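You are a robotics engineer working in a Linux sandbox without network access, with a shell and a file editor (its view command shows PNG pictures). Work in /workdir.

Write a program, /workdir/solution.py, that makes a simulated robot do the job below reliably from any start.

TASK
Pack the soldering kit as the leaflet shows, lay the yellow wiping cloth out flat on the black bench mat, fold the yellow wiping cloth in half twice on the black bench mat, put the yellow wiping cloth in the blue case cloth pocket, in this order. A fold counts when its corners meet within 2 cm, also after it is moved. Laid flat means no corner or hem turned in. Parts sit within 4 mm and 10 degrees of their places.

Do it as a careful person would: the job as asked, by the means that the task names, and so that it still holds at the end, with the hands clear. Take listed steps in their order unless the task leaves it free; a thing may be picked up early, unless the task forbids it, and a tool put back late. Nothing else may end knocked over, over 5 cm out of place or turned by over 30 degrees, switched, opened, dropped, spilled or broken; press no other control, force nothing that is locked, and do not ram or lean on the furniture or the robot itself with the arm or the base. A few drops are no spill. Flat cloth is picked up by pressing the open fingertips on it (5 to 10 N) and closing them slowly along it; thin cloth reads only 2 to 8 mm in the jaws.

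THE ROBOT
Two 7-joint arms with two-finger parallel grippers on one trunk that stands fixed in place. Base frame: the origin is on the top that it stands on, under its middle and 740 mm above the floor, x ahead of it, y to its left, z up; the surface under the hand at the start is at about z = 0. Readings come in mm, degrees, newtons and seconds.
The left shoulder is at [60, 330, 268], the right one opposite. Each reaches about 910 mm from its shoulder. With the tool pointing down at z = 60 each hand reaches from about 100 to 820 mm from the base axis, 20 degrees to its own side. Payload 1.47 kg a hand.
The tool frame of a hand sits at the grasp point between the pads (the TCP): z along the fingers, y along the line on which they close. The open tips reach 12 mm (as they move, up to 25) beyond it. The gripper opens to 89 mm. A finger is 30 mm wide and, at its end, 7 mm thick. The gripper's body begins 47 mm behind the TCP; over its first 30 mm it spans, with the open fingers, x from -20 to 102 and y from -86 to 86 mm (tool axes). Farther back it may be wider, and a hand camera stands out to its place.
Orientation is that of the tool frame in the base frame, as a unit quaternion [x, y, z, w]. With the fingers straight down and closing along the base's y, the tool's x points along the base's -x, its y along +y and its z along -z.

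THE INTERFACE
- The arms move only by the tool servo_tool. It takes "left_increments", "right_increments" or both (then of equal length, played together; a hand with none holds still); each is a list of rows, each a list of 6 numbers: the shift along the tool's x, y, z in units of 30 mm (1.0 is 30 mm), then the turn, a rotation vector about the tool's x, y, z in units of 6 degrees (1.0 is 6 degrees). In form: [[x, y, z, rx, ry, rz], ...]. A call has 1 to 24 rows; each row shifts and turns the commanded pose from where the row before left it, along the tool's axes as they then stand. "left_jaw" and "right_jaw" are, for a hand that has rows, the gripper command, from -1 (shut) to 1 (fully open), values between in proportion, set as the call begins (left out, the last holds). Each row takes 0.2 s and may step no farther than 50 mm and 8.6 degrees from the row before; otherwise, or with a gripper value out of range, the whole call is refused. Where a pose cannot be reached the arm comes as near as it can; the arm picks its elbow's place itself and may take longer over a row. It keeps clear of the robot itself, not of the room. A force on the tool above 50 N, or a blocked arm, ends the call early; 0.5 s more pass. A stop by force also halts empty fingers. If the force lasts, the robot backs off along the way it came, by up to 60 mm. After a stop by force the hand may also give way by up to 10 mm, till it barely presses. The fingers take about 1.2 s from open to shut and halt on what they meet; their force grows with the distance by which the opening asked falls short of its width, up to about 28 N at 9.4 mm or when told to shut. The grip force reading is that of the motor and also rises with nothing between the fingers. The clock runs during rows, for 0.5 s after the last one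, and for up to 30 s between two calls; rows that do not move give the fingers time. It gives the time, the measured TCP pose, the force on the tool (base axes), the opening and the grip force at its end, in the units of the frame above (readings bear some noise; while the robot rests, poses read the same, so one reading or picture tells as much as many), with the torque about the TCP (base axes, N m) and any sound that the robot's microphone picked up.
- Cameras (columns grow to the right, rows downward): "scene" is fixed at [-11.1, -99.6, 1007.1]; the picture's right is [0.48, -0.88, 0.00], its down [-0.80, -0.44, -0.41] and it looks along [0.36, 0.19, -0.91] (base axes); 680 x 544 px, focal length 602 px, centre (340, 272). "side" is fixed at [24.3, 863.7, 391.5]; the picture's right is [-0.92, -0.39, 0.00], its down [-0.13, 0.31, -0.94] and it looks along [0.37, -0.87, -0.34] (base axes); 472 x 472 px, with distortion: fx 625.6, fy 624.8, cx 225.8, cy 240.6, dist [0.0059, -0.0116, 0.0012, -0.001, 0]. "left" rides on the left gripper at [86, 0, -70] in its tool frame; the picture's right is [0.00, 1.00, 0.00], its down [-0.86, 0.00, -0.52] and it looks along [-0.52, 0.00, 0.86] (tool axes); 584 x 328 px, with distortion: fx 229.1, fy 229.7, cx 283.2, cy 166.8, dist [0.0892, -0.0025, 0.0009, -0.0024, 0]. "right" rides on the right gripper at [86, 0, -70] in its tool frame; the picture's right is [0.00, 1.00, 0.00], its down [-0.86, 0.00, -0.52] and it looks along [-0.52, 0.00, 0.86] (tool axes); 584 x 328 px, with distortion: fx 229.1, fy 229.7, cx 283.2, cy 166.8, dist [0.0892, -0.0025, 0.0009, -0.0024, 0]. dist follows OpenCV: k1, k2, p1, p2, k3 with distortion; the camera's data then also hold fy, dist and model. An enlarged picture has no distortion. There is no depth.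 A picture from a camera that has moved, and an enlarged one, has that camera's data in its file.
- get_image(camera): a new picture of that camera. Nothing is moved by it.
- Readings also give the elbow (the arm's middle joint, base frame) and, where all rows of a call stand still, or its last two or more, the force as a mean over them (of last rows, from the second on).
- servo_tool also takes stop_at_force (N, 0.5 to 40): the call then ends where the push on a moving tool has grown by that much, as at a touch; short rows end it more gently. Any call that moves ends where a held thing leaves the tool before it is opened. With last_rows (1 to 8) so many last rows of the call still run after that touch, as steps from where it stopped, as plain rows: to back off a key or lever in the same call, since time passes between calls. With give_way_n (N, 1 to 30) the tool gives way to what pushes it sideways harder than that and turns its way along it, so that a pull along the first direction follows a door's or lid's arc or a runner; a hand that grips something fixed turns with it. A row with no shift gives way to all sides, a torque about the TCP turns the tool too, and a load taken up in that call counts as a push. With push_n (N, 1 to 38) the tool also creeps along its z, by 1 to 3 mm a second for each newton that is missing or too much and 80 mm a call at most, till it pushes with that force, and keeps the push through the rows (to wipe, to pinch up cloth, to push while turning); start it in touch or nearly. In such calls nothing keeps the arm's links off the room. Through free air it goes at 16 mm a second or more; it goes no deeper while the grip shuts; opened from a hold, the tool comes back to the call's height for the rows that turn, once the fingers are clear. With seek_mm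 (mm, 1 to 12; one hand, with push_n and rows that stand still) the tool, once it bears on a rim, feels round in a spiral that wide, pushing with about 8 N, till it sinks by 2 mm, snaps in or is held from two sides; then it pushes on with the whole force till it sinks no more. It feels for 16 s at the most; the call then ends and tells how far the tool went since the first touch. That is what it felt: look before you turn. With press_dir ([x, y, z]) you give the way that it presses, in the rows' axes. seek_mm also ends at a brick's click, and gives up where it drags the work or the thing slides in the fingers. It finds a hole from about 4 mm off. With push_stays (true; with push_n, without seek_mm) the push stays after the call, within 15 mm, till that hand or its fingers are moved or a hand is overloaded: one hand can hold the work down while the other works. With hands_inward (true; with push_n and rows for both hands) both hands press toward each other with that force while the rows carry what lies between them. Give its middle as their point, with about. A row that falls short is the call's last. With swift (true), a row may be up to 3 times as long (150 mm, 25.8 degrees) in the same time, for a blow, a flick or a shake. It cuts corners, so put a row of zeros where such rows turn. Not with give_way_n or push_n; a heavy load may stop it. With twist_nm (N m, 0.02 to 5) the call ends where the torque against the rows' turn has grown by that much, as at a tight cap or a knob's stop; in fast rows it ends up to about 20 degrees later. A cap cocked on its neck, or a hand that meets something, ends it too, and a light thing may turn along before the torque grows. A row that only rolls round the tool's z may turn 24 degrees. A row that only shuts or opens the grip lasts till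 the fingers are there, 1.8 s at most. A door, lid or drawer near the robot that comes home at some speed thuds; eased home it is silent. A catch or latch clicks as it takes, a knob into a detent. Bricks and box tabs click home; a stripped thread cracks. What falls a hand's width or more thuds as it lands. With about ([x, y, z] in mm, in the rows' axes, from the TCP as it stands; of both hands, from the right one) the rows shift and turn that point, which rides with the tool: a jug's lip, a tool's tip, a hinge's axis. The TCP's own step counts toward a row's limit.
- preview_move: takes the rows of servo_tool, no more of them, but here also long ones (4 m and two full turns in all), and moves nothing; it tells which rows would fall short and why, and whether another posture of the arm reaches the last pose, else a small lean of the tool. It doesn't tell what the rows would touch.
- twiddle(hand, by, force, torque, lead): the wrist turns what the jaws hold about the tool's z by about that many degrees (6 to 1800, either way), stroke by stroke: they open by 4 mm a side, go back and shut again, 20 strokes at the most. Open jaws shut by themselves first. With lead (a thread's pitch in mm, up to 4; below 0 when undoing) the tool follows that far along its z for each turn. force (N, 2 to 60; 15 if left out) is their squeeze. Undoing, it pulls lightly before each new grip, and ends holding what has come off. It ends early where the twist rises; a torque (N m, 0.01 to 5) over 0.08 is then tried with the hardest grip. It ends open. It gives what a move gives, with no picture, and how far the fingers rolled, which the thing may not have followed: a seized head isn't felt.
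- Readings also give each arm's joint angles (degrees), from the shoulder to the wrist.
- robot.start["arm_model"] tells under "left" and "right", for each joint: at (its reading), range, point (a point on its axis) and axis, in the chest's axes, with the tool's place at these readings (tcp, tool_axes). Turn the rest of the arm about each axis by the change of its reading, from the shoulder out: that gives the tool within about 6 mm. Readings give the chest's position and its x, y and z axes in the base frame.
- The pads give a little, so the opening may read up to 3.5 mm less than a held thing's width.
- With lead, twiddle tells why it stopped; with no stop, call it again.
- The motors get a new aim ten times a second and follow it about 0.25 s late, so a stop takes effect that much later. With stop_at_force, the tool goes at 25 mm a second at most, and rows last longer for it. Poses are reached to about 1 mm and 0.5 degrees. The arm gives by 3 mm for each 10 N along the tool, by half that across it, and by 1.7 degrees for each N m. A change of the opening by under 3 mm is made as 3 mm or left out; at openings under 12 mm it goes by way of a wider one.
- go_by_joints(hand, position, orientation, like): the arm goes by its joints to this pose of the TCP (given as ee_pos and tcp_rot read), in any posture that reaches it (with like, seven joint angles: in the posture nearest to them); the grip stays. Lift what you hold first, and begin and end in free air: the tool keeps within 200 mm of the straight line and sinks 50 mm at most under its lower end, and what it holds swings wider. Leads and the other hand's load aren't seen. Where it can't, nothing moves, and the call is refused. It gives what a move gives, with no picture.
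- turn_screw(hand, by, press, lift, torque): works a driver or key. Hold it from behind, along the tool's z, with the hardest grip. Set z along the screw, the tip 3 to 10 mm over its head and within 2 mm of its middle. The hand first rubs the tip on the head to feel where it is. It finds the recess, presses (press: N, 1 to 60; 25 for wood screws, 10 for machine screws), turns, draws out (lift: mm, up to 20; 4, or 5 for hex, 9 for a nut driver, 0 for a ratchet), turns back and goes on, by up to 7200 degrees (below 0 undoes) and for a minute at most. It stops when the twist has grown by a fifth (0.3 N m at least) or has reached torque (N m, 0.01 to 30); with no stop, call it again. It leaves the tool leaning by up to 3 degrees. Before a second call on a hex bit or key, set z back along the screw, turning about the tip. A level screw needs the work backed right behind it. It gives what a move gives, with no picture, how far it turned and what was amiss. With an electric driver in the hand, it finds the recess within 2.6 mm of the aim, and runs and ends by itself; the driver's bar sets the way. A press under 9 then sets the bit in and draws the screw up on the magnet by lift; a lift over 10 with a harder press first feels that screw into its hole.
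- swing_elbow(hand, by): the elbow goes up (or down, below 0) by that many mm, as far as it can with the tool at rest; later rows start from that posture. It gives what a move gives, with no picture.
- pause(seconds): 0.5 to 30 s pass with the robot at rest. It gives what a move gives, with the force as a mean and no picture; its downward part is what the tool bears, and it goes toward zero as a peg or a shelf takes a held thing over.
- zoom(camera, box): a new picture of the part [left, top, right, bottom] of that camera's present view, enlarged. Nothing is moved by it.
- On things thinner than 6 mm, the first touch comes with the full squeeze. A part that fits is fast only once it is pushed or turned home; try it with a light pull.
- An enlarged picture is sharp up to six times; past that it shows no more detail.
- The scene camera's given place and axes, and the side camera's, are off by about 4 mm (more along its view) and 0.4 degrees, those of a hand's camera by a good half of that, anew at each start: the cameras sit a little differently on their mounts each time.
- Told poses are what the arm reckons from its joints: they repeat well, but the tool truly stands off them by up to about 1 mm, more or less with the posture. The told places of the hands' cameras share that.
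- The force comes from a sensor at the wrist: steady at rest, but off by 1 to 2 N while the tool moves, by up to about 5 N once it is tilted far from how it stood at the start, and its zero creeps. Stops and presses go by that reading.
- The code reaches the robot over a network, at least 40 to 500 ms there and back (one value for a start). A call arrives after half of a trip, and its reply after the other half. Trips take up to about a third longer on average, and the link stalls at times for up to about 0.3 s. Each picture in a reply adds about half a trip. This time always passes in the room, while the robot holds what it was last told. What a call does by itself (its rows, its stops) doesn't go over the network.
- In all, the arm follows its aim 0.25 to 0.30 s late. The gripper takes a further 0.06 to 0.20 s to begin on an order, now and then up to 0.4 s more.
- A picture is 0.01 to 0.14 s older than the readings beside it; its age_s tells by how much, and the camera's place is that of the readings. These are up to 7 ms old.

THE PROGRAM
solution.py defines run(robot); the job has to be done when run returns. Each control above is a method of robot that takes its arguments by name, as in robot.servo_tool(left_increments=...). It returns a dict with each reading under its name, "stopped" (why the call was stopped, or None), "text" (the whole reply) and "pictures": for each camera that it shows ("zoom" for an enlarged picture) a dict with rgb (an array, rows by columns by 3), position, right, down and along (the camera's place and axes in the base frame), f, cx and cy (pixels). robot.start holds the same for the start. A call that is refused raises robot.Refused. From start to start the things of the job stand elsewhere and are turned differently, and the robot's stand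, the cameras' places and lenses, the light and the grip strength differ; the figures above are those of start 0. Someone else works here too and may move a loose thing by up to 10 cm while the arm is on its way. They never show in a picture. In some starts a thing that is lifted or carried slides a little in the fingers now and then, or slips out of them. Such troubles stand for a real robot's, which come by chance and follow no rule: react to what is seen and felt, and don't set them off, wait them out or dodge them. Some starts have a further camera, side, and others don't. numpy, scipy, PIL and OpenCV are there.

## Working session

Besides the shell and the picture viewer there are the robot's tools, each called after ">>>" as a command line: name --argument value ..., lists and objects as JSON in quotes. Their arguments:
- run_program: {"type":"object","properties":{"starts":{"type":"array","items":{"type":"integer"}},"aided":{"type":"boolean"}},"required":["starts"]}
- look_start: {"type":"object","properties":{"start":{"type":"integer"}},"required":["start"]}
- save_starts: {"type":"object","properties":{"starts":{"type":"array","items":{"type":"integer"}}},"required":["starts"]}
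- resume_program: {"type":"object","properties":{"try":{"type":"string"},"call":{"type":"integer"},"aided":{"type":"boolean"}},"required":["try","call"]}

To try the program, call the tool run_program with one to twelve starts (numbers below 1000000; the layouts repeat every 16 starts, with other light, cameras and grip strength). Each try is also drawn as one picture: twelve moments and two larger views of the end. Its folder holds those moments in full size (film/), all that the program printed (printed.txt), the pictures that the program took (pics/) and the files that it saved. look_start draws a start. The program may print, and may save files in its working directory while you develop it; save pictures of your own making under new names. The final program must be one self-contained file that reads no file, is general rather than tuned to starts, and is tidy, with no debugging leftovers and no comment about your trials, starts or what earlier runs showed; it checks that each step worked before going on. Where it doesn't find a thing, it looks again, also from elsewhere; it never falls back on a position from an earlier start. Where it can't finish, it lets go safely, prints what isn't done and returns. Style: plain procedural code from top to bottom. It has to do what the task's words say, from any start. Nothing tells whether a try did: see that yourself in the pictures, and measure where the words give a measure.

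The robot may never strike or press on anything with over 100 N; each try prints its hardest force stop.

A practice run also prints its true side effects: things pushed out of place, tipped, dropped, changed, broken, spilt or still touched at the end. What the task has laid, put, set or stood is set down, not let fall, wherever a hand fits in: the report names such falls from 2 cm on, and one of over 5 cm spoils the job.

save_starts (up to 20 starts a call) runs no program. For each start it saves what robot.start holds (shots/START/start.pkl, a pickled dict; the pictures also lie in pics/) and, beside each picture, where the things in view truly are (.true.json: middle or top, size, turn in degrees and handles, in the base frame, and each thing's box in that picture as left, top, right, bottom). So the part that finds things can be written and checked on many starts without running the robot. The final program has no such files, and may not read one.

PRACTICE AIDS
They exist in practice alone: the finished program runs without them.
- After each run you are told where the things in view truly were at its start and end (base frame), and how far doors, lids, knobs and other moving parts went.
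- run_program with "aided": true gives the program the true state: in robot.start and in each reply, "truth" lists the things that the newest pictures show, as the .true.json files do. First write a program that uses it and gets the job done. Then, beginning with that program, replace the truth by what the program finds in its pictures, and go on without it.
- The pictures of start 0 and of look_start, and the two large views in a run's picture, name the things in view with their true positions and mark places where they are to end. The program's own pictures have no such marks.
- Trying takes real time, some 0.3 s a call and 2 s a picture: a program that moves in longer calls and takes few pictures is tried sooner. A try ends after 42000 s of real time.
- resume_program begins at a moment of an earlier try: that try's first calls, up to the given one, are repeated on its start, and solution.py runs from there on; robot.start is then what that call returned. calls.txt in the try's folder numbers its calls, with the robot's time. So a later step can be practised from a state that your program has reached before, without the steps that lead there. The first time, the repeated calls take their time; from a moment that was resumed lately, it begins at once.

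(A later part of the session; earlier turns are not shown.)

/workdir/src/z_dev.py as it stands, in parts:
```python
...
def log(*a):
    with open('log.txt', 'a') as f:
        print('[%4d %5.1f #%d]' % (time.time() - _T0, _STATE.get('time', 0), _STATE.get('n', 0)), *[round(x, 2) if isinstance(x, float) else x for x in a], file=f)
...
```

```bash
cd /workdir && cat src/a_head.py src/d_motion.py src/y_run.py src/z_dev.py; cat /tmp/e.py; cat build.sh
```

```text
"""Packs the soldering kit, lays the wiping cloth flat, folds it twice and stows it.

Lengths are in mm and angles in degrees. A thing's pose is a 4 x 4 matrix. A hand's
stance is (x, y, z, yaw, tilt, roll): at zero the fingers point down and the hand camera
is on the robot's side; a positive tilt raises the camera.
"""
import functools
import itertools
import math

import cv2
import numpy as np
from scipy.ndimage import gaussian_filter1d, map_coordinates
from scipy.optimize import least_squares
from scipy.spatial import KDTree
from scipy.spatial.transform import Rotation


# ---------------------------------------------------------------- geometry

def turn(axis, degrees):
    return Rotation.from_euler(axis, degrees, degrees=True).as_matrix()


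def frame(place=(0, 0, 0), rotation=np.eye(3)):
    pose = np.eye(4)
    pose[:3, :3], pose[:3, 3] = rotation, place
    return pose


def apply(pose, points):
    return np.asarray(points, float) @ pose[:3, :3].T + pose[:3, 3]


def nudge(steps):
    """The pose for a small shift and rotation vector, or the poses for rows of them."""
    poses = np.zeros(steps.shape[:-1] + (4, 4)) + np.eye(4)
    poses[..., :3, :3] = Rotation.from_rotvec(steps[..., 3:], degrees=True).as_matrix()
    poses[..., :3, 3] = steps[..., :3]
    return poses


def heading(pose):
    return math.degrees(math.atan2(pose[1, 0], pose[0, 0]))


def unit(vectors):
    return vectors / (np.linalg.norm(vectors, axis=-1, keepdims=True) + 1e-9)


def lattice(*axes):
    return np.stack(np.meshgrid(*axes, indexing='ij'), -1).reshape(-1, len(axes)).astype(float)


def lathe(*rings):
    """Vertices of a round body from its (height, radius) rings."""
    a = np.linspace(0, 2 * np.pi, 32, endpoint=False)
    return np.vstack([np.c_[r * np.cos(a), r * np.sin(a), 0 * a + z] for z, r in rings])


def brick(x, y, z):
    """Vertices of a box that stands on the origin."""
    return lattice([-x / 2, x / 2], [-y / 2, y / 2], [0, z])


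def block_around(pose, half, height):
    return apply(pose, brick(2 * half[0], 2 * half[1], height))


# ---------------------------------------------------------------- the things of the job

# Each part: its coloured convex pieces, its size, its recess in the case and the height
# on it that the fingertips reach down to. They are listed in the leaflet's order.
PARTS = {
    'gel bottle': dict(
        pieces=[('blue', lathe((62, 11), (75, 11), (76, 10))),
                ('white', lathe((0, 15.7), (1, 16.5), (57, 16.5), (62, 11.5)))],
        size=(33, 33, 76), recess=(-30.2, 12.9, 18.2), tips=40),
    'gas can': dict(
        pieces=[('orange', lathe((0, 18.8), (1, 19.7), (84, 19.7), (90, 14))),
                ('black', lathe((90, 12.4), (105, 12.4), (106, 11.4)))],
        size=(40, 40, 106), recess=(-30.2, 73.9, 21.3), tips=55),
    'red brush': dict(
        pieces=[('red', lathe((0, 9.7), (2, 11.2), (69, 11.2), (72, 9))), ('steel', lathe((96, 8.2), (120, 8.2)))],
        size=(22, 22, 120), recess=(-30.2, -38.1, 12.2), tips=40),
    'blue brush': dict(
        pieces=[('blue', lathe((0, 9.7), (2, 11.2), (69, 11.2), (72, 9))), ('steel', lathe((96, 10.4), (120, 10.4)))],
        size=(22, 22, 120), recess=(-30.2, -82, 12.2), tips=40),
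    'tape spool': dict(
        pieces=[('white', lathe((22, 20.8), (23.2, 20.8), (24, 20))), ('red', lathe((2, 20.4), (22, 20.4))),
                ('black', lathe((24, 11.4)))],
        size=(41, 41, 24), recess=(-92.2, -73, 22.1), tips=12),
    'solder reel': dict(
        pieces=[('green', lathe((39, 23.3), (41, 23.3), (42, 22.3))), ('green', lathe((0, 23.2), (3, 23.2)))],
        size=(47, 47, 42), recess=(-92.2, -4.1, 24.7), tips=18),
    'flux tin': dict(
        pieces=[('ochre', lathe((23, 26.2), (30, 26.2), (31, 25.2)))],
        size=(52, 52, 31), recess=(-92.2, 69.8, 27.4), tips=15),
    'olive box': dict(
        pieces=[('tan', brick(31.6, 55.6, 27.8))],
        size=(32, 56, 28), recess=(-149.1, -55, 17.5, 29.5), tips=14),
    'abrasive block': dict(
        pieces=[('brown', brick(31.4, 77.4, 25.7))],
        size=(32, 78, 26), recess=(-149.1, 47.8, 17.5, 40.5), tips=13),
}
BRUSH_HANDLE = 72
CASE_HALF = (180, 110)
CASE_WALL = 4
CASE_RIM = 38
CASE_FLOOR = 4
HIGH_FOAM, LOW_FOAM = 36, 18
HIGH_FOAM_X = (-57.4, -3.4)
MAT_HALF = (167.5, 190)
MAT_TOP = 2

# Each colour's hue and its tolerance.
COLOURS = {'orange': (26, 10), 'red': (2, 13), 'brown': (10, 13), 'tan': (36, 11), 'ochre': (42, 9),
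           'yellow': (48, 11), 'green': (140, 28), 'blue': (218, 20)}


def is_round(name):
    return len(PARTS[name]['recess']) == 3


def is_brush(name):
    return name.endswith('brush')


def is_lying(pose):
    return abs(pose[2, 2]) < .5


def foam_top(name):
    return HIGH_FOAM if PARTS[name]['recess'][0] > HIGH_FOAM_X[0] else LOW_FOAM


def seat(name, case):
    """The pose of a part when it sits in its recess."""
    return case @ frame((*PARTS[name]['recess'][:2], CASE_FLOOR))


def hull_of(name):
    """Vertices of the plain solid that encloses a part."""
    x, y, z = PARTS[name]['size']
    return lathe((0, x / 2), (z, x / 2)) if is_round(name) else brick(x, y, z)


# ---------------------------------------------------------------- moving the hands

HANDS = ('left', 'right')
SIDE = {'left': 1, 'right': -1}
DOWN = np.diag([-1.0, 1, -1])
FULL_OPENING = 89
FINGER_HALF = 15
WRIST = 267
REACH = 730
REST_JOINTS = [33, -42, -52, 112, -32, 96, -163]
UP = np.array([0, 0, 1.0, 0, 0, 0])


class Unfinished(Exception):
    """A step can't be done; the text tells what is left."""


def other(hand):
    return 'right' if hand == 'left' else 'left'


def pose_of(stance):
    x, y, z, yaw, tilt, roll = stance
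    return frame((x, y, z), turn('ZXY', (yaw, roll, tilt)) @ DOWN)


def stance_of(pose, hand):
    """The stance for a tool pose, with the yaw within the range of that hand's wrist."""
    (_, xy, _), (_, yy, _), (zx, zy, zz) = pose[:3, :3] @ DOWN
    yaw, tilt, roll = np.degrees(np.arctan2([-xy, -zx, zy], [yy, zz, math.hypot(zx, zz)]))
    yaw = SIDE[hand] * ((SIDE[hand] * yaw + 70) % 360 - 70)
    return np.r_[pose[:3, 3], yaw, tilt, roll]


def tool(job, hand):
    reading = job['reading']
    return frame(reading[hand + '_ee_pos'], Rotation.from_quat(reading[hand + '_tcp_rot']).as_matrix())


def stance(job, hand):
    return stance_of(tool(job, hand), hand)


def opening(job, hand):
    return job['reading'][hand + '_opening']


def tip_reach(width):
    """How far the fingertips reach beyond the TCP at an opening."""
    return math.sqrt(55 ** 2 - (width / 2 - 9) ** 2) - 30


def rows_through(stances):
    poses = [pose_of(each) for each in stances]
    steps = [np.linalg.inv(a) @ b for a, b in zip(poses, poses[1:])]
    return [[*map(float, step[:3, 3] / 30), *map(float, Rotation.from_matrix(step[:3, :3]).as_rotvec(degrees=True) / 6)]
            for step in steps]


def follow(job, paths, **options):
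    """Plays each hand's stances, one a row. Returns why it was stopped, or None."""
    rows = {hand: rows_through([stance(job, hand), *path]) for hand, path in paths.items()}
    for first in range(0, max(map(len, rows.values())), 24):
        calls = {hand + '_increments': each[first:first + 24] for hand, each in rows.items()}
        job['reading'] = job['robot'].servo_tool(**calls, **options)
        if job['reading']['stopped']:
            return job['reading']['stopped']
    return None


def move(job, goals, speed=150, **options):
    """Takes each hand straight to its stance, easing in and out."""
    starts = {hand: stance(job, hand) for hand in goals}
    spans = [np.abs(goals[hand] - starts[hand]) for hand in goals]
    count = math.ceil(max(max(np.linalg.norm(span[:3]) / (speed * .2), span[3:].sum() / 6.5) for span in spans) + .01)
    if 'stop_at_force' in options or count < 3:
        shares = np.arange(1, count + 1) / count
    else:
        pace = np.r_[.3, .7, np.ones(count - 2), .7, .3]
        shares = np.cumsum(pace) / pace.sum()
    return follow(job, {hand: starts[hand] + np.outer(shares, goals[hand] - starts[hand]) for hand in goals}, **options)


def jaws(hands, width):
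    """The options of a call that send these hands' fingers to an opening."""
    return {hand + '_jaw': float(np.clip(2 * width / FULL_OPENING - 1, -1, 1)) for hand in hands}


def hold_still(job, hands, rows, **options):
    job['reading'] = job['robot'].servo_tool(**{hand + '_increments': [[0.0] * 6] * rows for hand in hands}, **options)


def set_jaws(job, hands, width):
    hold_still(job, hands, 1, **jaws(hands, width))


def raised(hand, each, lift):
    """A stance lifted, and drawn toward the shoulder if the arm would be too short for it."""
    way = stretch(hand, each)
    return each + np.r_[-unit(way) * max(0, np.linalg.norm(way) - REACH + .45 * lift), lift, 0, 0, 0]


def lift_off(job, hands):
    move(job, {hand: raised(hand, stance(job, hand), 140) for hand in hands}, 180)


def hindrance(job, hand, stances):
    """None if the arm can follow these stances from where it is, else 'end' or 'way'."""
    path = [stance(job, hand)]
    for goal in stances:
        count = math.ceil(np.abs(goal - path[-1])[3:].sum() / 70 + .01)
        path += list(np.linspace(path[-1], goal, count + 1)[1:])
    try:
        text = job['robot'].preview_move(**{hand + '_increments': rows_through(path)[:24]})['text']
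    except job['robot'].Refused:
        return 'way'
    if 'fall short' not in text:
        return None
    log('   cannot', hand, [list(map(int, each)) for each in stances[-2:]], text[:200])
    return 'end' if 'no clear posture' in text else 'way'


def first_in_reach(job, hand, ways, before=(), after=()):
    """The first of these ways that the arm can follow, or None."""
    for way in ways:
        reason = hindrance(job, hand, [*before, *way, *after])
        if reason != 'way':
            return None if reason else way
    return None


# ---------------------------------------------------------------- keeping clear

def hand_boxes(width):
    """The gripper, its camera and the wrist as (low, high) corners in the tool frame."""
    half, tip = width / 2, tip_reach(width)
    fingers = [[(-FINGER_HALF, half, tip - 25), (FINGER_HALF, half + 9, tip)],
               [(-FINGER_HALF, half, tip - 48), (FINGER_HALF, half + 15, tip - 25)],
               [(-FINGER_HALF, half, -85), (FINGER_HALF, half + 41, tip - 48)]]
    mirrored = [[(low[0], -high[1], low[2]), (high[0], -low[1], high[2])] for low, high in fingers]
    body = [[(-20, -55, -80), (20, 55, -47)], [(-38, -58, -150), (38, 58, -80)], [(-55, -55, -300), (55, 55, -150)],
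            [(68, -18, -100), (102, 18, -50)], [(30, -10, -135), (80, 10, -80)]]
    return np.array(fingers + mirrored + body, float)


def box_corners(boxes):
    return np.array([lattice(*box.T) for box in boxes])


def surface(name):
    """Points all over a part, in its own frame."""
    x, y, z = PARTS[name]['size']
    heights = np.linspace(0, z, int(z // 10) + 2)
    if is_round(name):
        return np.vstack([lathe(*[(h, x / 2) for h in heights])[::2], lathe((z, x / 5))[::8]])
    return lattice(np.linspace(-x / 2, x / 2, 5), np.linspace(-y / 2, y / 2, 10), heights)


def case_surface():
    points = lattice(np.linspace(-CASE_HALF[0], CASE_HALF[0], 37), np.linspace(-CASE_HALF[1], CASE_HALF[1], 23), [0])
    points[:, 2] = case_height(points)
    return points


def case_height(points):
    """The height of the case's foam, walls or pocket floor at places in its own frame."""
    x, y = points[..., 0], points[..., 1]
    pocket = (x > HIGH_FOAM_X[1] + 4) & (x < CASE_HALF[0] - CASE_WALL) & (np.abs(y) < CASE_HALF[1] - CASE_WALL)
    return np.select([pocket, x > HIGH_FOAM_X[0] - 4], [CASE_FLOOR, CASE_RIM], LOW_FOAM + CASE_RIM - HIGH_FOAM)


def leaflet_surface():
    """The space of the leaflet, which leans back from the mat's far edge, in the mat's frame."""
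    points = lattice([0], np.arange(-230, 221, 15), np.arange(0, 271, 15))
    points[:, 0] = MAT_HALF[0] + 5 + .48 * points[:, 2]
    return points


def obstacles(job, but=None):
    clouds = [job['cloth']]
    if job['case'] is not None:
        clouds += [apply(job['case'], case_surface()), apply(job['mat'], leaflet_surface())]
    return np.vstack(clouds + [apply(pose, surface(name)) for name, pose in job['parts'].items() if name != but])


def gap(pose, boxes, points):
    """The least distance of boxes that ride with the tool from the points and the bench."""
    local = (points - pose[:3, 3]) @ pose[:3, :3]
    local = local[(np.abs(local - [0, 0, -100]) < [150, 130, 240]).all(1)]
    outside = np.maximum(np.maximum(boxes[:, :1] - local, local - boxes[:, 1:]), 0)
    middles, halves = boxes.mean(1), np.ptp(boxes, axis=1) / 2
    lowest = (apply(pose, middles)[:, 2] - halves @ np.abs(pose[2, :3])).min() - MAT_TOP
    return min(np.linalg.norm(outside, axis=2).min(initial=50), lowest)


def route(start, goal, boxes, points, via=None):
    """The lowest clear way up, across and down from one stance to another."""
    for height in np.arange(max(start[2], goal[2]), 400, 12):
        corners = [np.r_[each[:2], height, each[3:]] for each in (start, goal)]
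        if via is not None:
            corners.insert(1, np.r_[via, height, (start[3:] + goal[3:]) / 2])
        legs = [np.linspace(a, b, int(np.abs(b - a).sum() / 25) + 2) for a, b in zip(corners, corners[1:])]
        if all(gap(pose_of(each), boxes, points) > 12 for each in np.vstack(legs)):
            break
    return corners + [goal]


def stretch(hand, place):
    """The way from a hand's shoulder to a place, seen from above."""
    return np.asarray(place)[:2] - [60, 330 * SIDE[hand]]


def wrist_way(hand, each):
    return stretch(hand, apply(pose_of(each), [0, 0, -WRIST]))


def round_shoulder(hand, start, goal):
    """A via that keeps the wrist off its own shoulder, or None if the straight way does."""
    shares = np.linspace(0, 1, 11)[:, None]
    ways = np.array([wrist_way(hand, each) for each in start + shares * (goal - start)])
    radii = np.linalg.norm(ways, axis=1)
    if radii.min() > min(215, radii[0] - 8, radii[-1] - 8):
        return None
    return (start[:2] + goal[:2]) / 2 + unit(ways[5]) * max(250 - radii[5], 20)


def routes(hand, start, goal, boxes, points, vias=()):
    """Routes in order of preference: low and short ones first, then ones that bend away from the arm's foot."""
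    def cost(way):
        return way[0][2] + .2 * np.linalg.norm(np.diff(np.array(way)[:, :2], axis=0), axis=1).sum()
    ways = [route(start, goal, boxes, points, via) for via in (round_shoulder(hand, start, goal), *vias)]
    ways = [way for way in ways if way is ways[0] or all(round_shoulder(hand, *leg) is None for leg in zip(way, way[1:]))]
    yield from sorted(ways, key=cost)[:2]
    middle = (start[:2] + goal[:2]) / 2
    for shift in ((70, -30), (130, -90)):
        yield route(start, goal, boxes, points, middle + np.array(shift) * [1, SIDE[hand]])


def arrived(job, goals):
    return all(np.abs(stance(job, hand) - goal).max() < 5 for hand, goal in goals.items())


def settle(job, goals):
    """Makes up for what the arms gave way by, if nothing pushes on them now. Returns whether the hands are there."""
    free = all(np.linalg.norm(job['reading'][hand + '_force']) < 5 for hand in goals)
    if free and not arrived(job, goals) and all(np.abs(stance(job, hand) - goal).max() < 16 for hand, goal in goals.items()):
        move(job, goals)
    return arrived(job, goals)


def go_along(job, hand, stances, speed=200):
    """Returns whether the hand got to each of the stances in turn."""
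    for goal in stances:
        if np.abs(goal - stance(job, hand)).max() > 2:
            if move(job, {hand: goal}, speed) or not settle(job, {hand: goal}):
                log('  OFF', job['reading']['stopped'], stance(job, hand), goal)
                return False
    return True


def travel(job, hand, goal):
    """Takes an empty hand to a stance by a clear route. Returns whether it got there."""
    goal = np.array(goal, float)
    ways = routes(hand, stance(job, hand), goal, hand_boxes(opening(job, hand)), obstacles(job))
    return go_along(job, hand, next(ways))


def parking(hand):
    return np.array([330, 590 * SIDE[hand], 370, 30 * SIDE[hand], 0, 0], float)


def park(job, hands=HANDS):
    """Raises the hands and takes them out to the sides, clear of the work and of the cameras."""
    for hand in hands:
        here = stance(job, hand)
        if here[2] < 250:
            travel(job, hand, np.r_[np.clip(here[0], 300, 400), SIDE[hand] * max(SIDE[hand] * here[1], -230), 260, here[3], 0, 0])
    goals = {hand: parking(hand) for hand in hands if np.abs(stance(job, hand) - parking(hand)).max() > 10}
    if goals:
        move(job, goals, 220)
    for hand in hands:
        if np.abs(np.subtract(job['reading'][hand + '_joint angles'], REST_JOINTS)).max() > 15:
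            rest = pose_of(parking(hand))
            log('  rewinding', hand, job['reading'][hand + '_joint angles'])
            try:
                job['reading'] = job['robot'].go_by_joints(
                    hand=hand, position=rest[:3, 3].tolist(), like=REST_JOINTS,
                    orientation=Rotation.from_matrix(rest[:3, :3]).as_quat().tolist())
            except job['robot'].Refused as refusal:
                log('  refused', refusal)
                continue


# ---------------------------------------------------------------- the job

def begin(robot):
    """What the program knows, as it stands at the start."""
    job = dict(robot=robot, reading=robot.start, gains={}, mounts={}, cameras={}, parts={}, packed=[], dropped=set(),
               cloth=np.empty((0, 3)), case=None, mat=None)
    for camera in ('scene', *HANDS):
        picture = robot.start['pictures'][camera]
        job['gains'][camera], job['mounts'][camera] = white_gains(picture['rgb']), np.eye(4)
        whole = job['cameras'][camera] = prepare(picture, job['gains'][camera], np.eye(4))
        if camera in HANDS:
            whole['pose'] = np.linalg.inv(tool(job, camera)) @ whole['pose']
    return job


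def run(robot):
    job = begin(robot)
    try:
        pack_kit(job)
        park(job)
        pickle.dump({k: v for k, v in job.items() if k != 'robot'}, open('job.pkl', 'wb')); log('PACKED')
        fold_and_stow(job)
        log('DONE')
    except (Unfinished, robot.Refused) as problem:
        print('Not done:', problem); log('NOT DONE', problem)
        let_go(job, HANDS)
    park(job)


import pickle, traceback, time, os
np.set_printoptions(precision=1, suppress=True, linewidth=200)
_T0 = time.time()
_STATE = {}
def log(*a):
    with open('log.txt', 'a') as f:
        print('[%4d %5.1f #%d]' % (time.time() - _T0, _STATE.get('time', 0), _STATE.get('n', 0)), *[round(x, 2) if isinstance(x, float) else x for x in a], file=f)
def start_number():
    return int(os.getcwd().split('start')[-1].split('_')[0].split('/')[0])
class Spy:
    def __init__(self, robot):
        self.robot, self.start, self.Refused = robot, robot.start, robot.Refused
    def __getattr__(self, name):
        def call(**k):
            t = time.time()
            _STATE['n'] = _STATE.get('n', 0) + 1
            r = getattr(self.robot, name)(**k)
            _STATE['last'] = r
            _STATE['time'] = r.get('time', _STATE.get('time', 0))
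            with open('spy.txt', 'a') as f:
                print('#%d %s real %.1f sim %.1f' % (_STATE['n'], name, time.time() - t, _STATE['time']), {a: (len(b) if 'incr' in a else b) for a, b in k.items()},
                      r['text'].replace('\n', ' | ') if name not in ('get_image', 'zoom') else '', file=f)
            if r.get('truth'):
                with open('truth.txt', 'a') as f:
                    print(_STATE['n'], repr([(t['name'], t.get('centre', t.get('top')), t.get('yaw'), t.get('tilt'), t.get('own_corners')) for t in r['truth']]), file=f)
            return r
        return call
_run = run
V = dict(shift=12, more=0, lead=0, H0=55, along2=82, short=4, dx=0, pinned=0, push=15, mid=0, reach1=35, reach2=40, jam=7, reach4=42, along4=58, insets=(60, 18), H=62, ease=0, jam4=14, S4=10)
def run(robot):
    k = start_number() // 16
    V.update(VARIANTS[k % len(VARIANTS)]); log('V', V)
    try: _run(Spy(robot))
    except Exception: log(traceback.format_exc())
VARIANTS = [{}]
def truth_cloth(job, camera=None):
    r = job['robot'].get_image(camera=camera) if camera else _STATE.get('last', {})
    for t in r.get('truth') or []:
        if t['name'] == 'yellow wiping cloth':
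            c = np.array(t['own_corners']) - [*job['mat'][:2, 3], 0]
            return 'T %s %s' % (c.round().astype(int).tolist(), t.get('lies_open'))
    return ''
VARIANTS = [dict(shift=a, more=b, reach2=c, along2=d, reach4=e, lead=f, H0=g) for a, b, c, d, e, f, g in [
    (12, 0, 40, 82, 36, 0, 55), (12, 25, 36, 82, 43, 30, 30), (6, 0, 36, 76, 36, 30, 30),
    (12, 25, 40, 76, 43, 0, 55), (12, 0, 33, 82, 36, 30, 30), (6, 25, 40, 82, 43, 30, 30)]]
#!/bin/sh
# build.sh [extra file]: development build (with logging); the final one leaves out z_dev
cd /workdir; cat src/[a-z]_*.py $1 > solution.py; python3 -c "import solution"
```

```bash
cd /workdir && ls; ls runs 2>/dev/null | tail -5; cat cl5.sh; cat f11.py; cat t70.py
```

```text
bak
build.sh
cl.sh
cl2.sh
cl3.sh
cl4.sh
cl5.sh
col.py
dev.py
dry.py
e0.py
e1.py
e10.py
e11.py
e12.py
e13.py
e14.py
e1c.py
e2.py
e3.py
e4.py
e5.py
e6.py
e7.py
e8.py
e9z.py
ed.py
ex.sh
exp.py
f1.py
f10.py
f11.py
f3.py
f4.py
f5.py
f6.py
f7.py
f8.py
f9.py
fitcase.py
go.sh
go2.sh
h14.py
lib0.py
mock.py
mont.py
p1.py
p2.py
pics
plan.py
qc.py
res.sh
res2.sh
rr.py
runs
shots
show.sh
solution.py
sp.py
spc.sh
src
st.sh
start0
t1.py
t10.py
t11.py
t2.py
t20.py
t21.py
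t22.py
t23.py
t24.py
t25.py
t26.py
t27.py
t28.py
t3.py
t30.py
t31.py
t32.py
t33.py
t34.py
t35.py
t36.py
t4.py
t40.py
t41.py
t42.py
t43.py
t44.py
t45.py
t5.py
t50.py
t51.py
t52.py
t53.py
t54.py
t6.py
t60.py
t61.py
t62.py
t63.py
t7.py
t70.py
t71.py
t8.py
t9.py
tr.py
truth.py
v
vis0.py
058_start3956
058_start3978
058_start3998
058_start4000
058_start4018
#!/bin/sh
# compact cloth log from fold 1 on: cl5.sh RUN starts
r=$1; shift
for s in "$@"; do python3 - $r $s <<'P'
import sys,re,numpy as np
L=open('/workdir/runs/%s_start%s/log.txt'%tuple(sys.argv[1:3])).read().split('\n')
v=eval(L[0].split(' V ')[1]); F=[k for k,l in enumerate(L) if 'FOLDED' in l]
out=[]
for l in L[F[0]-1:] if F else []:
    t=l.split('] ',1)[-1].strip()
    if t.startswith('cloth'):
        c=np.array(eval(t.split(' T ')[1].rsplit(' ',1)[0])) if ' T ' in t else None
        out.append('\n   '+('' if c is None else ' '.join('%s(%d %d %d)'%(n,*p) for n,p in zip('ABCD',c))))
    elif t.startswith('length'): out.append('g%.0f r%.0f'%tuple(map(float,t.split()[-2:])))
    elif t.startswith('pinched'): out.append('o'+re.search(r'\(([\d.]+)',t).group(1))
    elif t.startswith('shut') and '(0.' in t: out.append('empty')
    elif t.startswith('behind'): out.append('b%.1f'%np.mean([float(x) for x in re.search(r'\[([^\]]*)\]',t).group(1).split()]))
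    elif t.startswith('held'): out.append('last'+re.search(r'\[[^\]]*\]',t).group(0))
    elif t.startswith('stroke'): out.append('s'+t.split()[1])
    elif t.startswith('STOP'): out.append('stop:'+('left' if 'held thing' in t else 'FORCE'))
    elif t.startswith(('OFF','TOO','NOT','Trace')): out.append(t[:50])
    elif t.startswith(('FOLDED','STOWED')): out.append(t.split()[0])
print(sys.argv[2],{k:v[k] for k in __import__('os').environ.get('K','reach2').split(',')},' '.join(out))
P
done
import sys,re,glob,numpy as np
def T(l):
    return np.array(eval(l.split('T ',1)[1].rsplit(' ',1)[0])) if 'T [[' in l else None
rows=[]
for run in sys.argv[1:]:
  for d in sorted(glob.glob('runs/%s_start*'%run)):
    try: L=open(d+'/log.txt').read().split('\n')
    except: continue
    v=eval(L[0].split(' V ')[1])
    F=[k for k,l in enumerate(L) if 'FOLDED' in l]
    if not F: continue
    last=None;cur=None;n=0
    for l in L[F[0]-1:(F[1] if len(F)>1 else None)]:
        t=l.split('] ',1)[-1].strip()
        if t.startswith('cloth'):
            last=T(t)
            if cur is not None: cur['after']=last; rows.append(cur); cur=None
        elif t.startswith('length'):
            n+=1; cur=dict(d=d[5:].replace('start',''),n=n,g=float(t.split()[-2]),r=float(t.split()[-1]),before=last,al=v.get('along2') or 60,o=-1,up=None,held=False)
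        elif cur is not None and t.startswith('pinched'): cur['o']=float(re.search(r'\(([\d.]+)',t).group(1))
        elif cur is not None and t.startswith('up '): cur['up']=T(t)
        elif cur is not None and t.startswith('held'): cur['held']=True
rows=[r for r in rows if r['before'] is not None]
for r in sorted(rows,key=lambda r:(r['n']>1,(r['before'][1]-r['before'][2])[1])):
    b=r['before'];a=r['after']
    print(r['d'],'n%d al%d r%d g%d'%(r['n'],r['al'],r['r'],r['g']),'B-C %3d %3d z%2d/%2d'%(*(b[1]-b[2])[:2],b[1][2],b[2][2]),'o%4.1f'%r['o'],
      '' if r['up'] is None else 'up z%d/%d'%(r['up'][1][2],r['up'][2][2]), 'C-B %3d %3d z%2d/%2d B-A %d %d'%(*(a[2]-a[1])[:2],a[1][2],a[2][2],*(a[1]-a[0])[:2]) if r['held'] else '')
# last scene zooms of runs: t70.py RUN index(-1 last) starts
import sys,glob,os,json,cv2,numpy as np
run,idx=sys.argv[1],int(sys.argv[2]); ims=[]
for s in sys.argv[3:]:
    d='runs/%s_start%s'%(run,s)
    pics=sorted(glob.glob(d+'/pics/*.png'),key=lambda f:int(os.path.basename(f).split('_')[0]))
    z=[b for a,b in zip(pics,pics[1:]) if a.endswith('scene.png') and b.endswith('zoom.png')]
    im=cv2.imread(z[idx]); im=cv2.resize(im,(480,384),interpolation=cv2.INTER_AREA); cv2.putText(im,s,(3,14),0,.5,(255,255,255),1); ims.append(im)
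while len(ims)%3: ims.append(0*ims[0])
cv2.imwrite('v/m.png',np.vstack([np.hstack(ims[i:i+3]) for i in range(0,len(ims),3)]))
```

```bash
cd /workdir && K=shift,more,reach2,along2,reach4,lead ./cl5.sh 058 $(ls -d runs/058_start* | sed 's/.*start//')
```

```text
3851 {'shift': 12, 'more': 0, 'reach2': 40, 'along2': 82, 'reach4': 36, 'lead': 0} 
   A(121 170 3) B(123 -167 3) C(124 -172 4) D(121 164 5) FOLDED g0 r40 o4.9 last[  41.4 -129.2] s20 
   A(118 -163 26) B(123 -167 3) C(125 -172 4) D(119 -170 12) FOLDED o3.8 s8 
   A(167 258 16) B(166 246 5) C(166 241 7) D(163 255 15) STOWED
3861 {'shift': 12, 'more': 25, 'reach2': 36, 'along2': 82, 'reach4': 43, 'lead': 30} 
   A(95 169 3) B(96 -168 3) C(101 -172 3) D(95 165 5) FOLDED g0 r36 o5.5 last[  18.4 -132.2] s20 
   A(93 -165 28) B(96 -168 3) C(102 -170 4) D(96 -175 14) FOLDED o4.0 s8 
   A(165 247 17) B(158 240 5) C(159 237 7) D(152 237 11) STOWED
3875 {'shift': 6, 'more': 0, 'reach2': 36, 'along2': 76, 'reach4': 36, 'lead': 30} 
   A(119 173 3) B(123 -165 3) C(125 -174 3) D(118 164 8) FOLDED g0 r36 o6.7 last[  48.3 -135.5] s20 
   A(115 -170 26) B(123 -165 3) C(127 -172 3) D(118 -174 8) FOLDED o4.8 s8 
   A(162 259 21) B(161 243 5) C(162 239 6) D(160 257 11) STOWED
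3900 {'shift': 12, 'more': 25, 'reach2': 40, 'along2': 76, 'reach4': 43, 'lead': 0} 
   A(95 169 3) B(93 -169 3) C(99 -175 3) D(94 162 6) FOLDED g0 r40 o5.3 last[  24.5 -131. ] s20 
   A(90 -156 35) B(93 -169 3) C(100 -174 4) D(95 -174 13) FOLDED o4.6 s8 
   A(171 255 20) B(162 237 5) C(166 236 6) D(169 251 12) STOWED
3919 {'shift': 12, 'more': 0, 'reach2': 33, 'along2': 82, 'reach4': 36, 'lead': 30} 
   A(118 170 3) B(122 -165 3) C(126 -172 3) D(117 166 5) FOLDED g0 r33 o2.4 s0 
   A(104 170 3) B(122 -165 3) C(129 -165 3) D(107 171 3) g5 r38 o3.3 last[  46.3 -120.3] s20 
   A(134 -138 15) B(122 -165 3) C(130 -164 3) D(138 -151 11) FOLDED o3.5 s8 
   A(190 280 10) B(163 230 5) C(169 229 5) D(179 258 9) STOWED
3928 {'shift': 6, 'more': 25, 'reach2': 40, 'along2': 82, 'reach4': 43, 'lead': 30} 
   A(94 172 3) B(97 -162 3) C(100 -173 3) D(95 166 7) FOLDED g0 r40 OFF 150 None {'right': array([-5.2, -0.6, -1.9,  0 
   A(94 172 3) B(97 -162 3) C(100 -173 3) D(95 166 7) g0 r38 o8.5 s0 
   A(90 172 3) B(97 -162 3) C(101 -171 3) D(91 168 6) g11 r38 o8.5 s0 
   A(88 170 3) B(97 -162 3) C(101 -169 3) D(87 169 5) g11 r36 o3.2 last[  29.6 -117. ] s20 
   A(93 -165 25) B(97 -162 3) C(104 -166 3) D(92 -176 6) FOLDED o3.5 s8 
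   A(158 246 24) B(155 233 5) C(164 237 5) D(149 237 10) STOWED
3937 {'shift': 12, 'more': 0, 'reach2': 40, 'along2': 82, 'reach4': 36, 'lead': 0} 
   A(120 169 3) B(123 -169 3) C(126 -172 4) D(122 163 3) FOLDED g0 r40 o4.8 last[  44.2 -129.5] s20 
   A(121 -158 30) B(123 -169 3) C(126 -173 4) D(125 -170 20) FOLDED o3.9 s8 
   A(165 259 23) B(154 244 5) C(156 243 6) D(162 254 11) STOWED
3956 {'shift': 12, 'more': 25, 'reach2': 36, 'along2': 82, 'reach4': 43, 'lead': 30} 
   A(95 170 3) B(98 -167 3) C(101 -172 4) D(94 166 5) FOLDED g0 r36 o5.6 last[  19.3 -133.5] s20 
   A(93 -163 28) B(98 -167 3) C(102 -170 4) D(97 -173 10) FOLDED o4.3 s8 
   A(165 251 19) B(159 237 5) C(159 233 6) D(159 246 12) STOWED
3978 {'shift': 6, 'more': 0, 'reach2': 36, 'along2': 76, 'reach4': 36, 'lead': 30} 
   A(121 166 3) B(119 -174 3) C(125 -173 3) D(120 164 5) FOLDED g0 r36 o5.9 last[  49.3 -132.5] s20 
   A(122 -162 29) B(119 -174 3) C(125 -173 4) D(124 -175 12) FOLDED o4.1 s8 
   A(162 256 20) B(156 240 5) C(159 240 7) D(156 248 12) STOWED
3998 {'shift': 12, 'more': 25, 'reach2': 40, 'along2': 76, 'reach4': 43, 'lead': 0} 
   A(96 170 3) B(94 -165 3) C(101 -173 3) D(97 164 5) FOLDED g0 r40 o5.0 last[  26.5 -130. ] s20 
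   A(97 -168 22) B(94 -165 3) C(102 -171 3) D(100 -172 11) FOLDED o4.7 s8 
   A(179 258 17) B(159 236 6) C(180 255 5) D(177 254 10) STOWED
4000 {'shift': 12, 'more': 0, 'reach2': 33, 'along2': 82, 'reach4': 36, 'lead': 30} 
   A(120 166 3) B(122 -170 3) C(124 -175 4) D(121 161 4) FOLDED g0 r33 o3.2 last[  42.5 -138. ] s20 
   A(109 -170 29) B(123 -169 3) C(129 -169 4) D(114 -186 8) FOLDED o10.3 s8 
   A(161 242 22) B(160 235 5) C(162 233 7) D(149 225 12) STOWED
4018 {'shift': 6, 'more': 25, 'reach2': 40, 'along2': 82, 'reach4': 43, 'lead': 30} 
   A(96 166 3) B(98 -171 3) C(103 -175 3) D(96 162 5) FOLDED g0 r40 o5.5 last[  21.4 -132.2] s20 
   A(98 -162 27) B(99 -171 3) C(104 -173 4) D(102 -171 14) FOLDED o4.3 s8 
   A(171 255 18) B(158 235 5) C(162 236 6) D(166 250 12) STOWED
```

```bash
cd /workdir && ls runs/058_start3861 runs/058_start3861/film | head -40; ls runs/058_start3861/pics | tail -24; tail -32 runs/058_start3861/log.txt | cut -c1-260; tail -12 runs/058_start3861/printed.txt | cut -c1-900
```

```text
runs/058_start3861:
calls.txt
film
film.png
job.pkl
log.txt
pics
printed.txt
solution.py
spy.txt
truth.txt

runs/058_start3861/film:
00_0s.png
01_34s.png
02_73s.png
03_108s.png
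04_153s.png
05_241s.png
06_298s.png
07_407s.png
08_526s.png
09_611s.png
10_653s.png
11_704s.png
392_right.json
392_right.png
398_scene.json
398_scene.png
407_scene.json
407_scene.png
408_zoom.json
408_zoom.png
424_right.json
424_right.png
426_right.json
426_right.png
434_scene.json
434_scene.png
435_zoom.json
435_zoom.png
452_left.json
452_left.png
454_left.json
454_left.png
464_scene.json
464_scene.png
465_zoom.json
465_zoom.png
[1236 501.6 #311]   shut 1 [(2.5, 23.2), (2.5, 15.1)]
[1249 503.0 #312]   pinched 0 [(2.5, 23.1), (2.5, 15.0)]
[1373 525.6 #323] cloth [[-133, 165], [-137, -154], [136, -173], [140, 163]] 0.965 T [[-135, 164, 7], [-137, -155, 3], [138, -172, 3], [140, 163, 3]] 0.96
[1427 544.3 #330]   drag left [ -0.3 -26. ] None
[1461 557.0 #337] cloth [[-138, 157], [-136, -179], [139, -172], [134, 161]] 0.985 T [[-139, 156, 9], [-135, -180, 3], [140, -171, 3], [135, 161, 3]] 0.98
[1461 557.0 #337]   corners [90.  92.3 85.5 90. ]
[1551 578.5 #350]     face left [  6.7 133.2] T [[-121, 159, 5], [-114, -178, 3], [136, -176, 3], [125, 163, 3]] 0.9
[1555 578.5 #351]     face right [  11.5 -155.9] T [[-121, 159, 5], [-114, -178, 3], [136, -176, 3], [125, 163, 3]] 0.9
[1555 578.5 #351]   loads 41:5/1 42:3/5 41:3/7 42:3/9 42:4/8 43:6/5 33:7/4 34:10/5 25:4/11 26:4/10 18:10/0 18:8/2 12:15/-3 12:11/0 5:20/-4 4:18/-0 [-0.7 -0.9]
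[1611 587.6 #353]   shut 2 [(2.5, 11.7), (2.5, 16.1)]
[1622 588.8 #354]   pinched 0 [(2.5, 12.7), (2.5, 16.3)]
[1662 592.9 #356]   hang T [[129, 153, 14], [133, -179, 13], [137, -185, 12], [146, 152, 16]] 0.1
[1740 610.9 #366] cloth [[-36, 161], [-35, -175], [100, -172], [95, 168]] 0.503 T [[95, 169, 3], [96, -168, 3], [101, -172, 3], [95, 165, 5]] 0.52
[1740 610.9 #366] FOLDED [336.  136.  340.  132.2]
[1740 610.9 #366]   length 0.0 36
[1867 631.7 #378]   loads 44:1/3 42:4/3 42:4/3 36:3/3 26:6/2 17:2/4 10:2/4 6:5/4 [2.3]
[1910 635.2 #380]   shut 1 [(5.5, 23.1)]
[1928 636.4 #381]   pinched 0 [(5.5, 22.6)]
[1934 636.4 #382]   up T [[84, 166, 3], [96, -168, 3], [101, -169, 3], [83, 166, 5]] 0.48
[2007 641.8 #384]   held [  18.4 -132.2] T [[88, -102, 10], [96, -168, 3], [102, -170, 3], [89, -104, 12]] 0.26
[2007 641.8 #384]   stroke 20
[2082 652.9 #392] cloth [[-26, -14], [-33, -176], [99, -177], [114, -10]] 0.250 T [[93, -165, 28], [96, -168, 3], [102, -170, 4], [96, -175, 14]] 0.26
[2082 652.9 #392] FOLDED [162.2 133.  167.7 141.1]
[2266 677.6 #406]   loads 51:2/1 51:2/2 51:2/4 41:5/2 36:2/3 27:4/8 18:10/-3 13:6/1 10:5/8 [3.1]
[2266 677.6 #406]   shut 0 [(10.4, 22.1)]
[2289 679.4 #407]   pinched 0 [(4.0, 22.9)]
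[2312 680.8 #409]   lifted T [[93, -136, 25], [95, -145, 3], [99, -147, 4], [91, -147, 10]] 0.22
[2476 686.8 #411]   in T [[165, 248, 17], [158, 241, 5], [160, 239, 7], [153, 238, 11]] 0.22
[2476 686.8 #411]   stroke 8
[2565 703.0 #421] cloth [[38, 402], [28, 234], [159, 238], [171, 400]] 0.245 T [[165, 247, 17], [158, 240, 5], [159, 237, 7], [152, 237, 11]] 0.26
[2565 703.0 #421] STOWED
[2565 703.0 #421] DONE
```

```bash
cd /workdir && nproc; for d in runs/058_start*; do python3 - $d <<'P'
import os,sys,time
d=sys.argv[1]
L=open(d+'/log.txt').read().strip().split('\n')
e=os.path.getmtime(d+'/log.txt'); T=int(L[-1][1:].split()[0])
P=[l for l in L if 'PACKED' in l][0]
print(d[5:],'end',time.strftime('%H:%M',time.gmtime(e)),'start',time.strftime('%H:%M',time.gmtime(e-T)),T,P[:20], time.strftime('%H:%M',time.gmtime(os.path.getmtime(d+'/film.png'))))
P
done; python3 t70.py 058 -2 3861 3937 3900 3998 4000 3875
```

```text
2
058_start3851 end 18:10 start 17:25 2691 [ 971 415.3 #250] PA 00:00
058_start3861 end 18:08 start 17:25 2565 [ 994 429.5 #272] PA 00:00
058_start3875 end 18:22 start 17:26 3406 [1218 515.4 #340] PA 00:00
058_start3900 end 18:13 start 17:26 2816 [1123 457.6 #269] PA 00:00
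058_start3919 end 18:01 start 17:25 2170 [ 879 375.6 #258] PA 00:00
058_start3928 end 18:16 start 17:25 3071 [1155 474.0 #359] PA 00:00
058_start3937 end 18:07 start 17:26 2459 [ 972 407.9 #276] PA 00:00
058_start3956 end 18:11 start 17:26 2717 [1059 454.9 #264] PA 00:00
058_start3978 end 18:12 start 17:26 2771 [1120 470.4 #263] PA 00:00
058_start3998 end 18:10 start 17:25 2684 [1146 481.6 #276] PA 00:00
058_start4000 end 18:08 start 17:26 2528 [ 927 386.4 #259] PA 00:00
058_start4018 end 18:02 start 17:25 2227 [ 910 392.4 #263] PA 00:00
```

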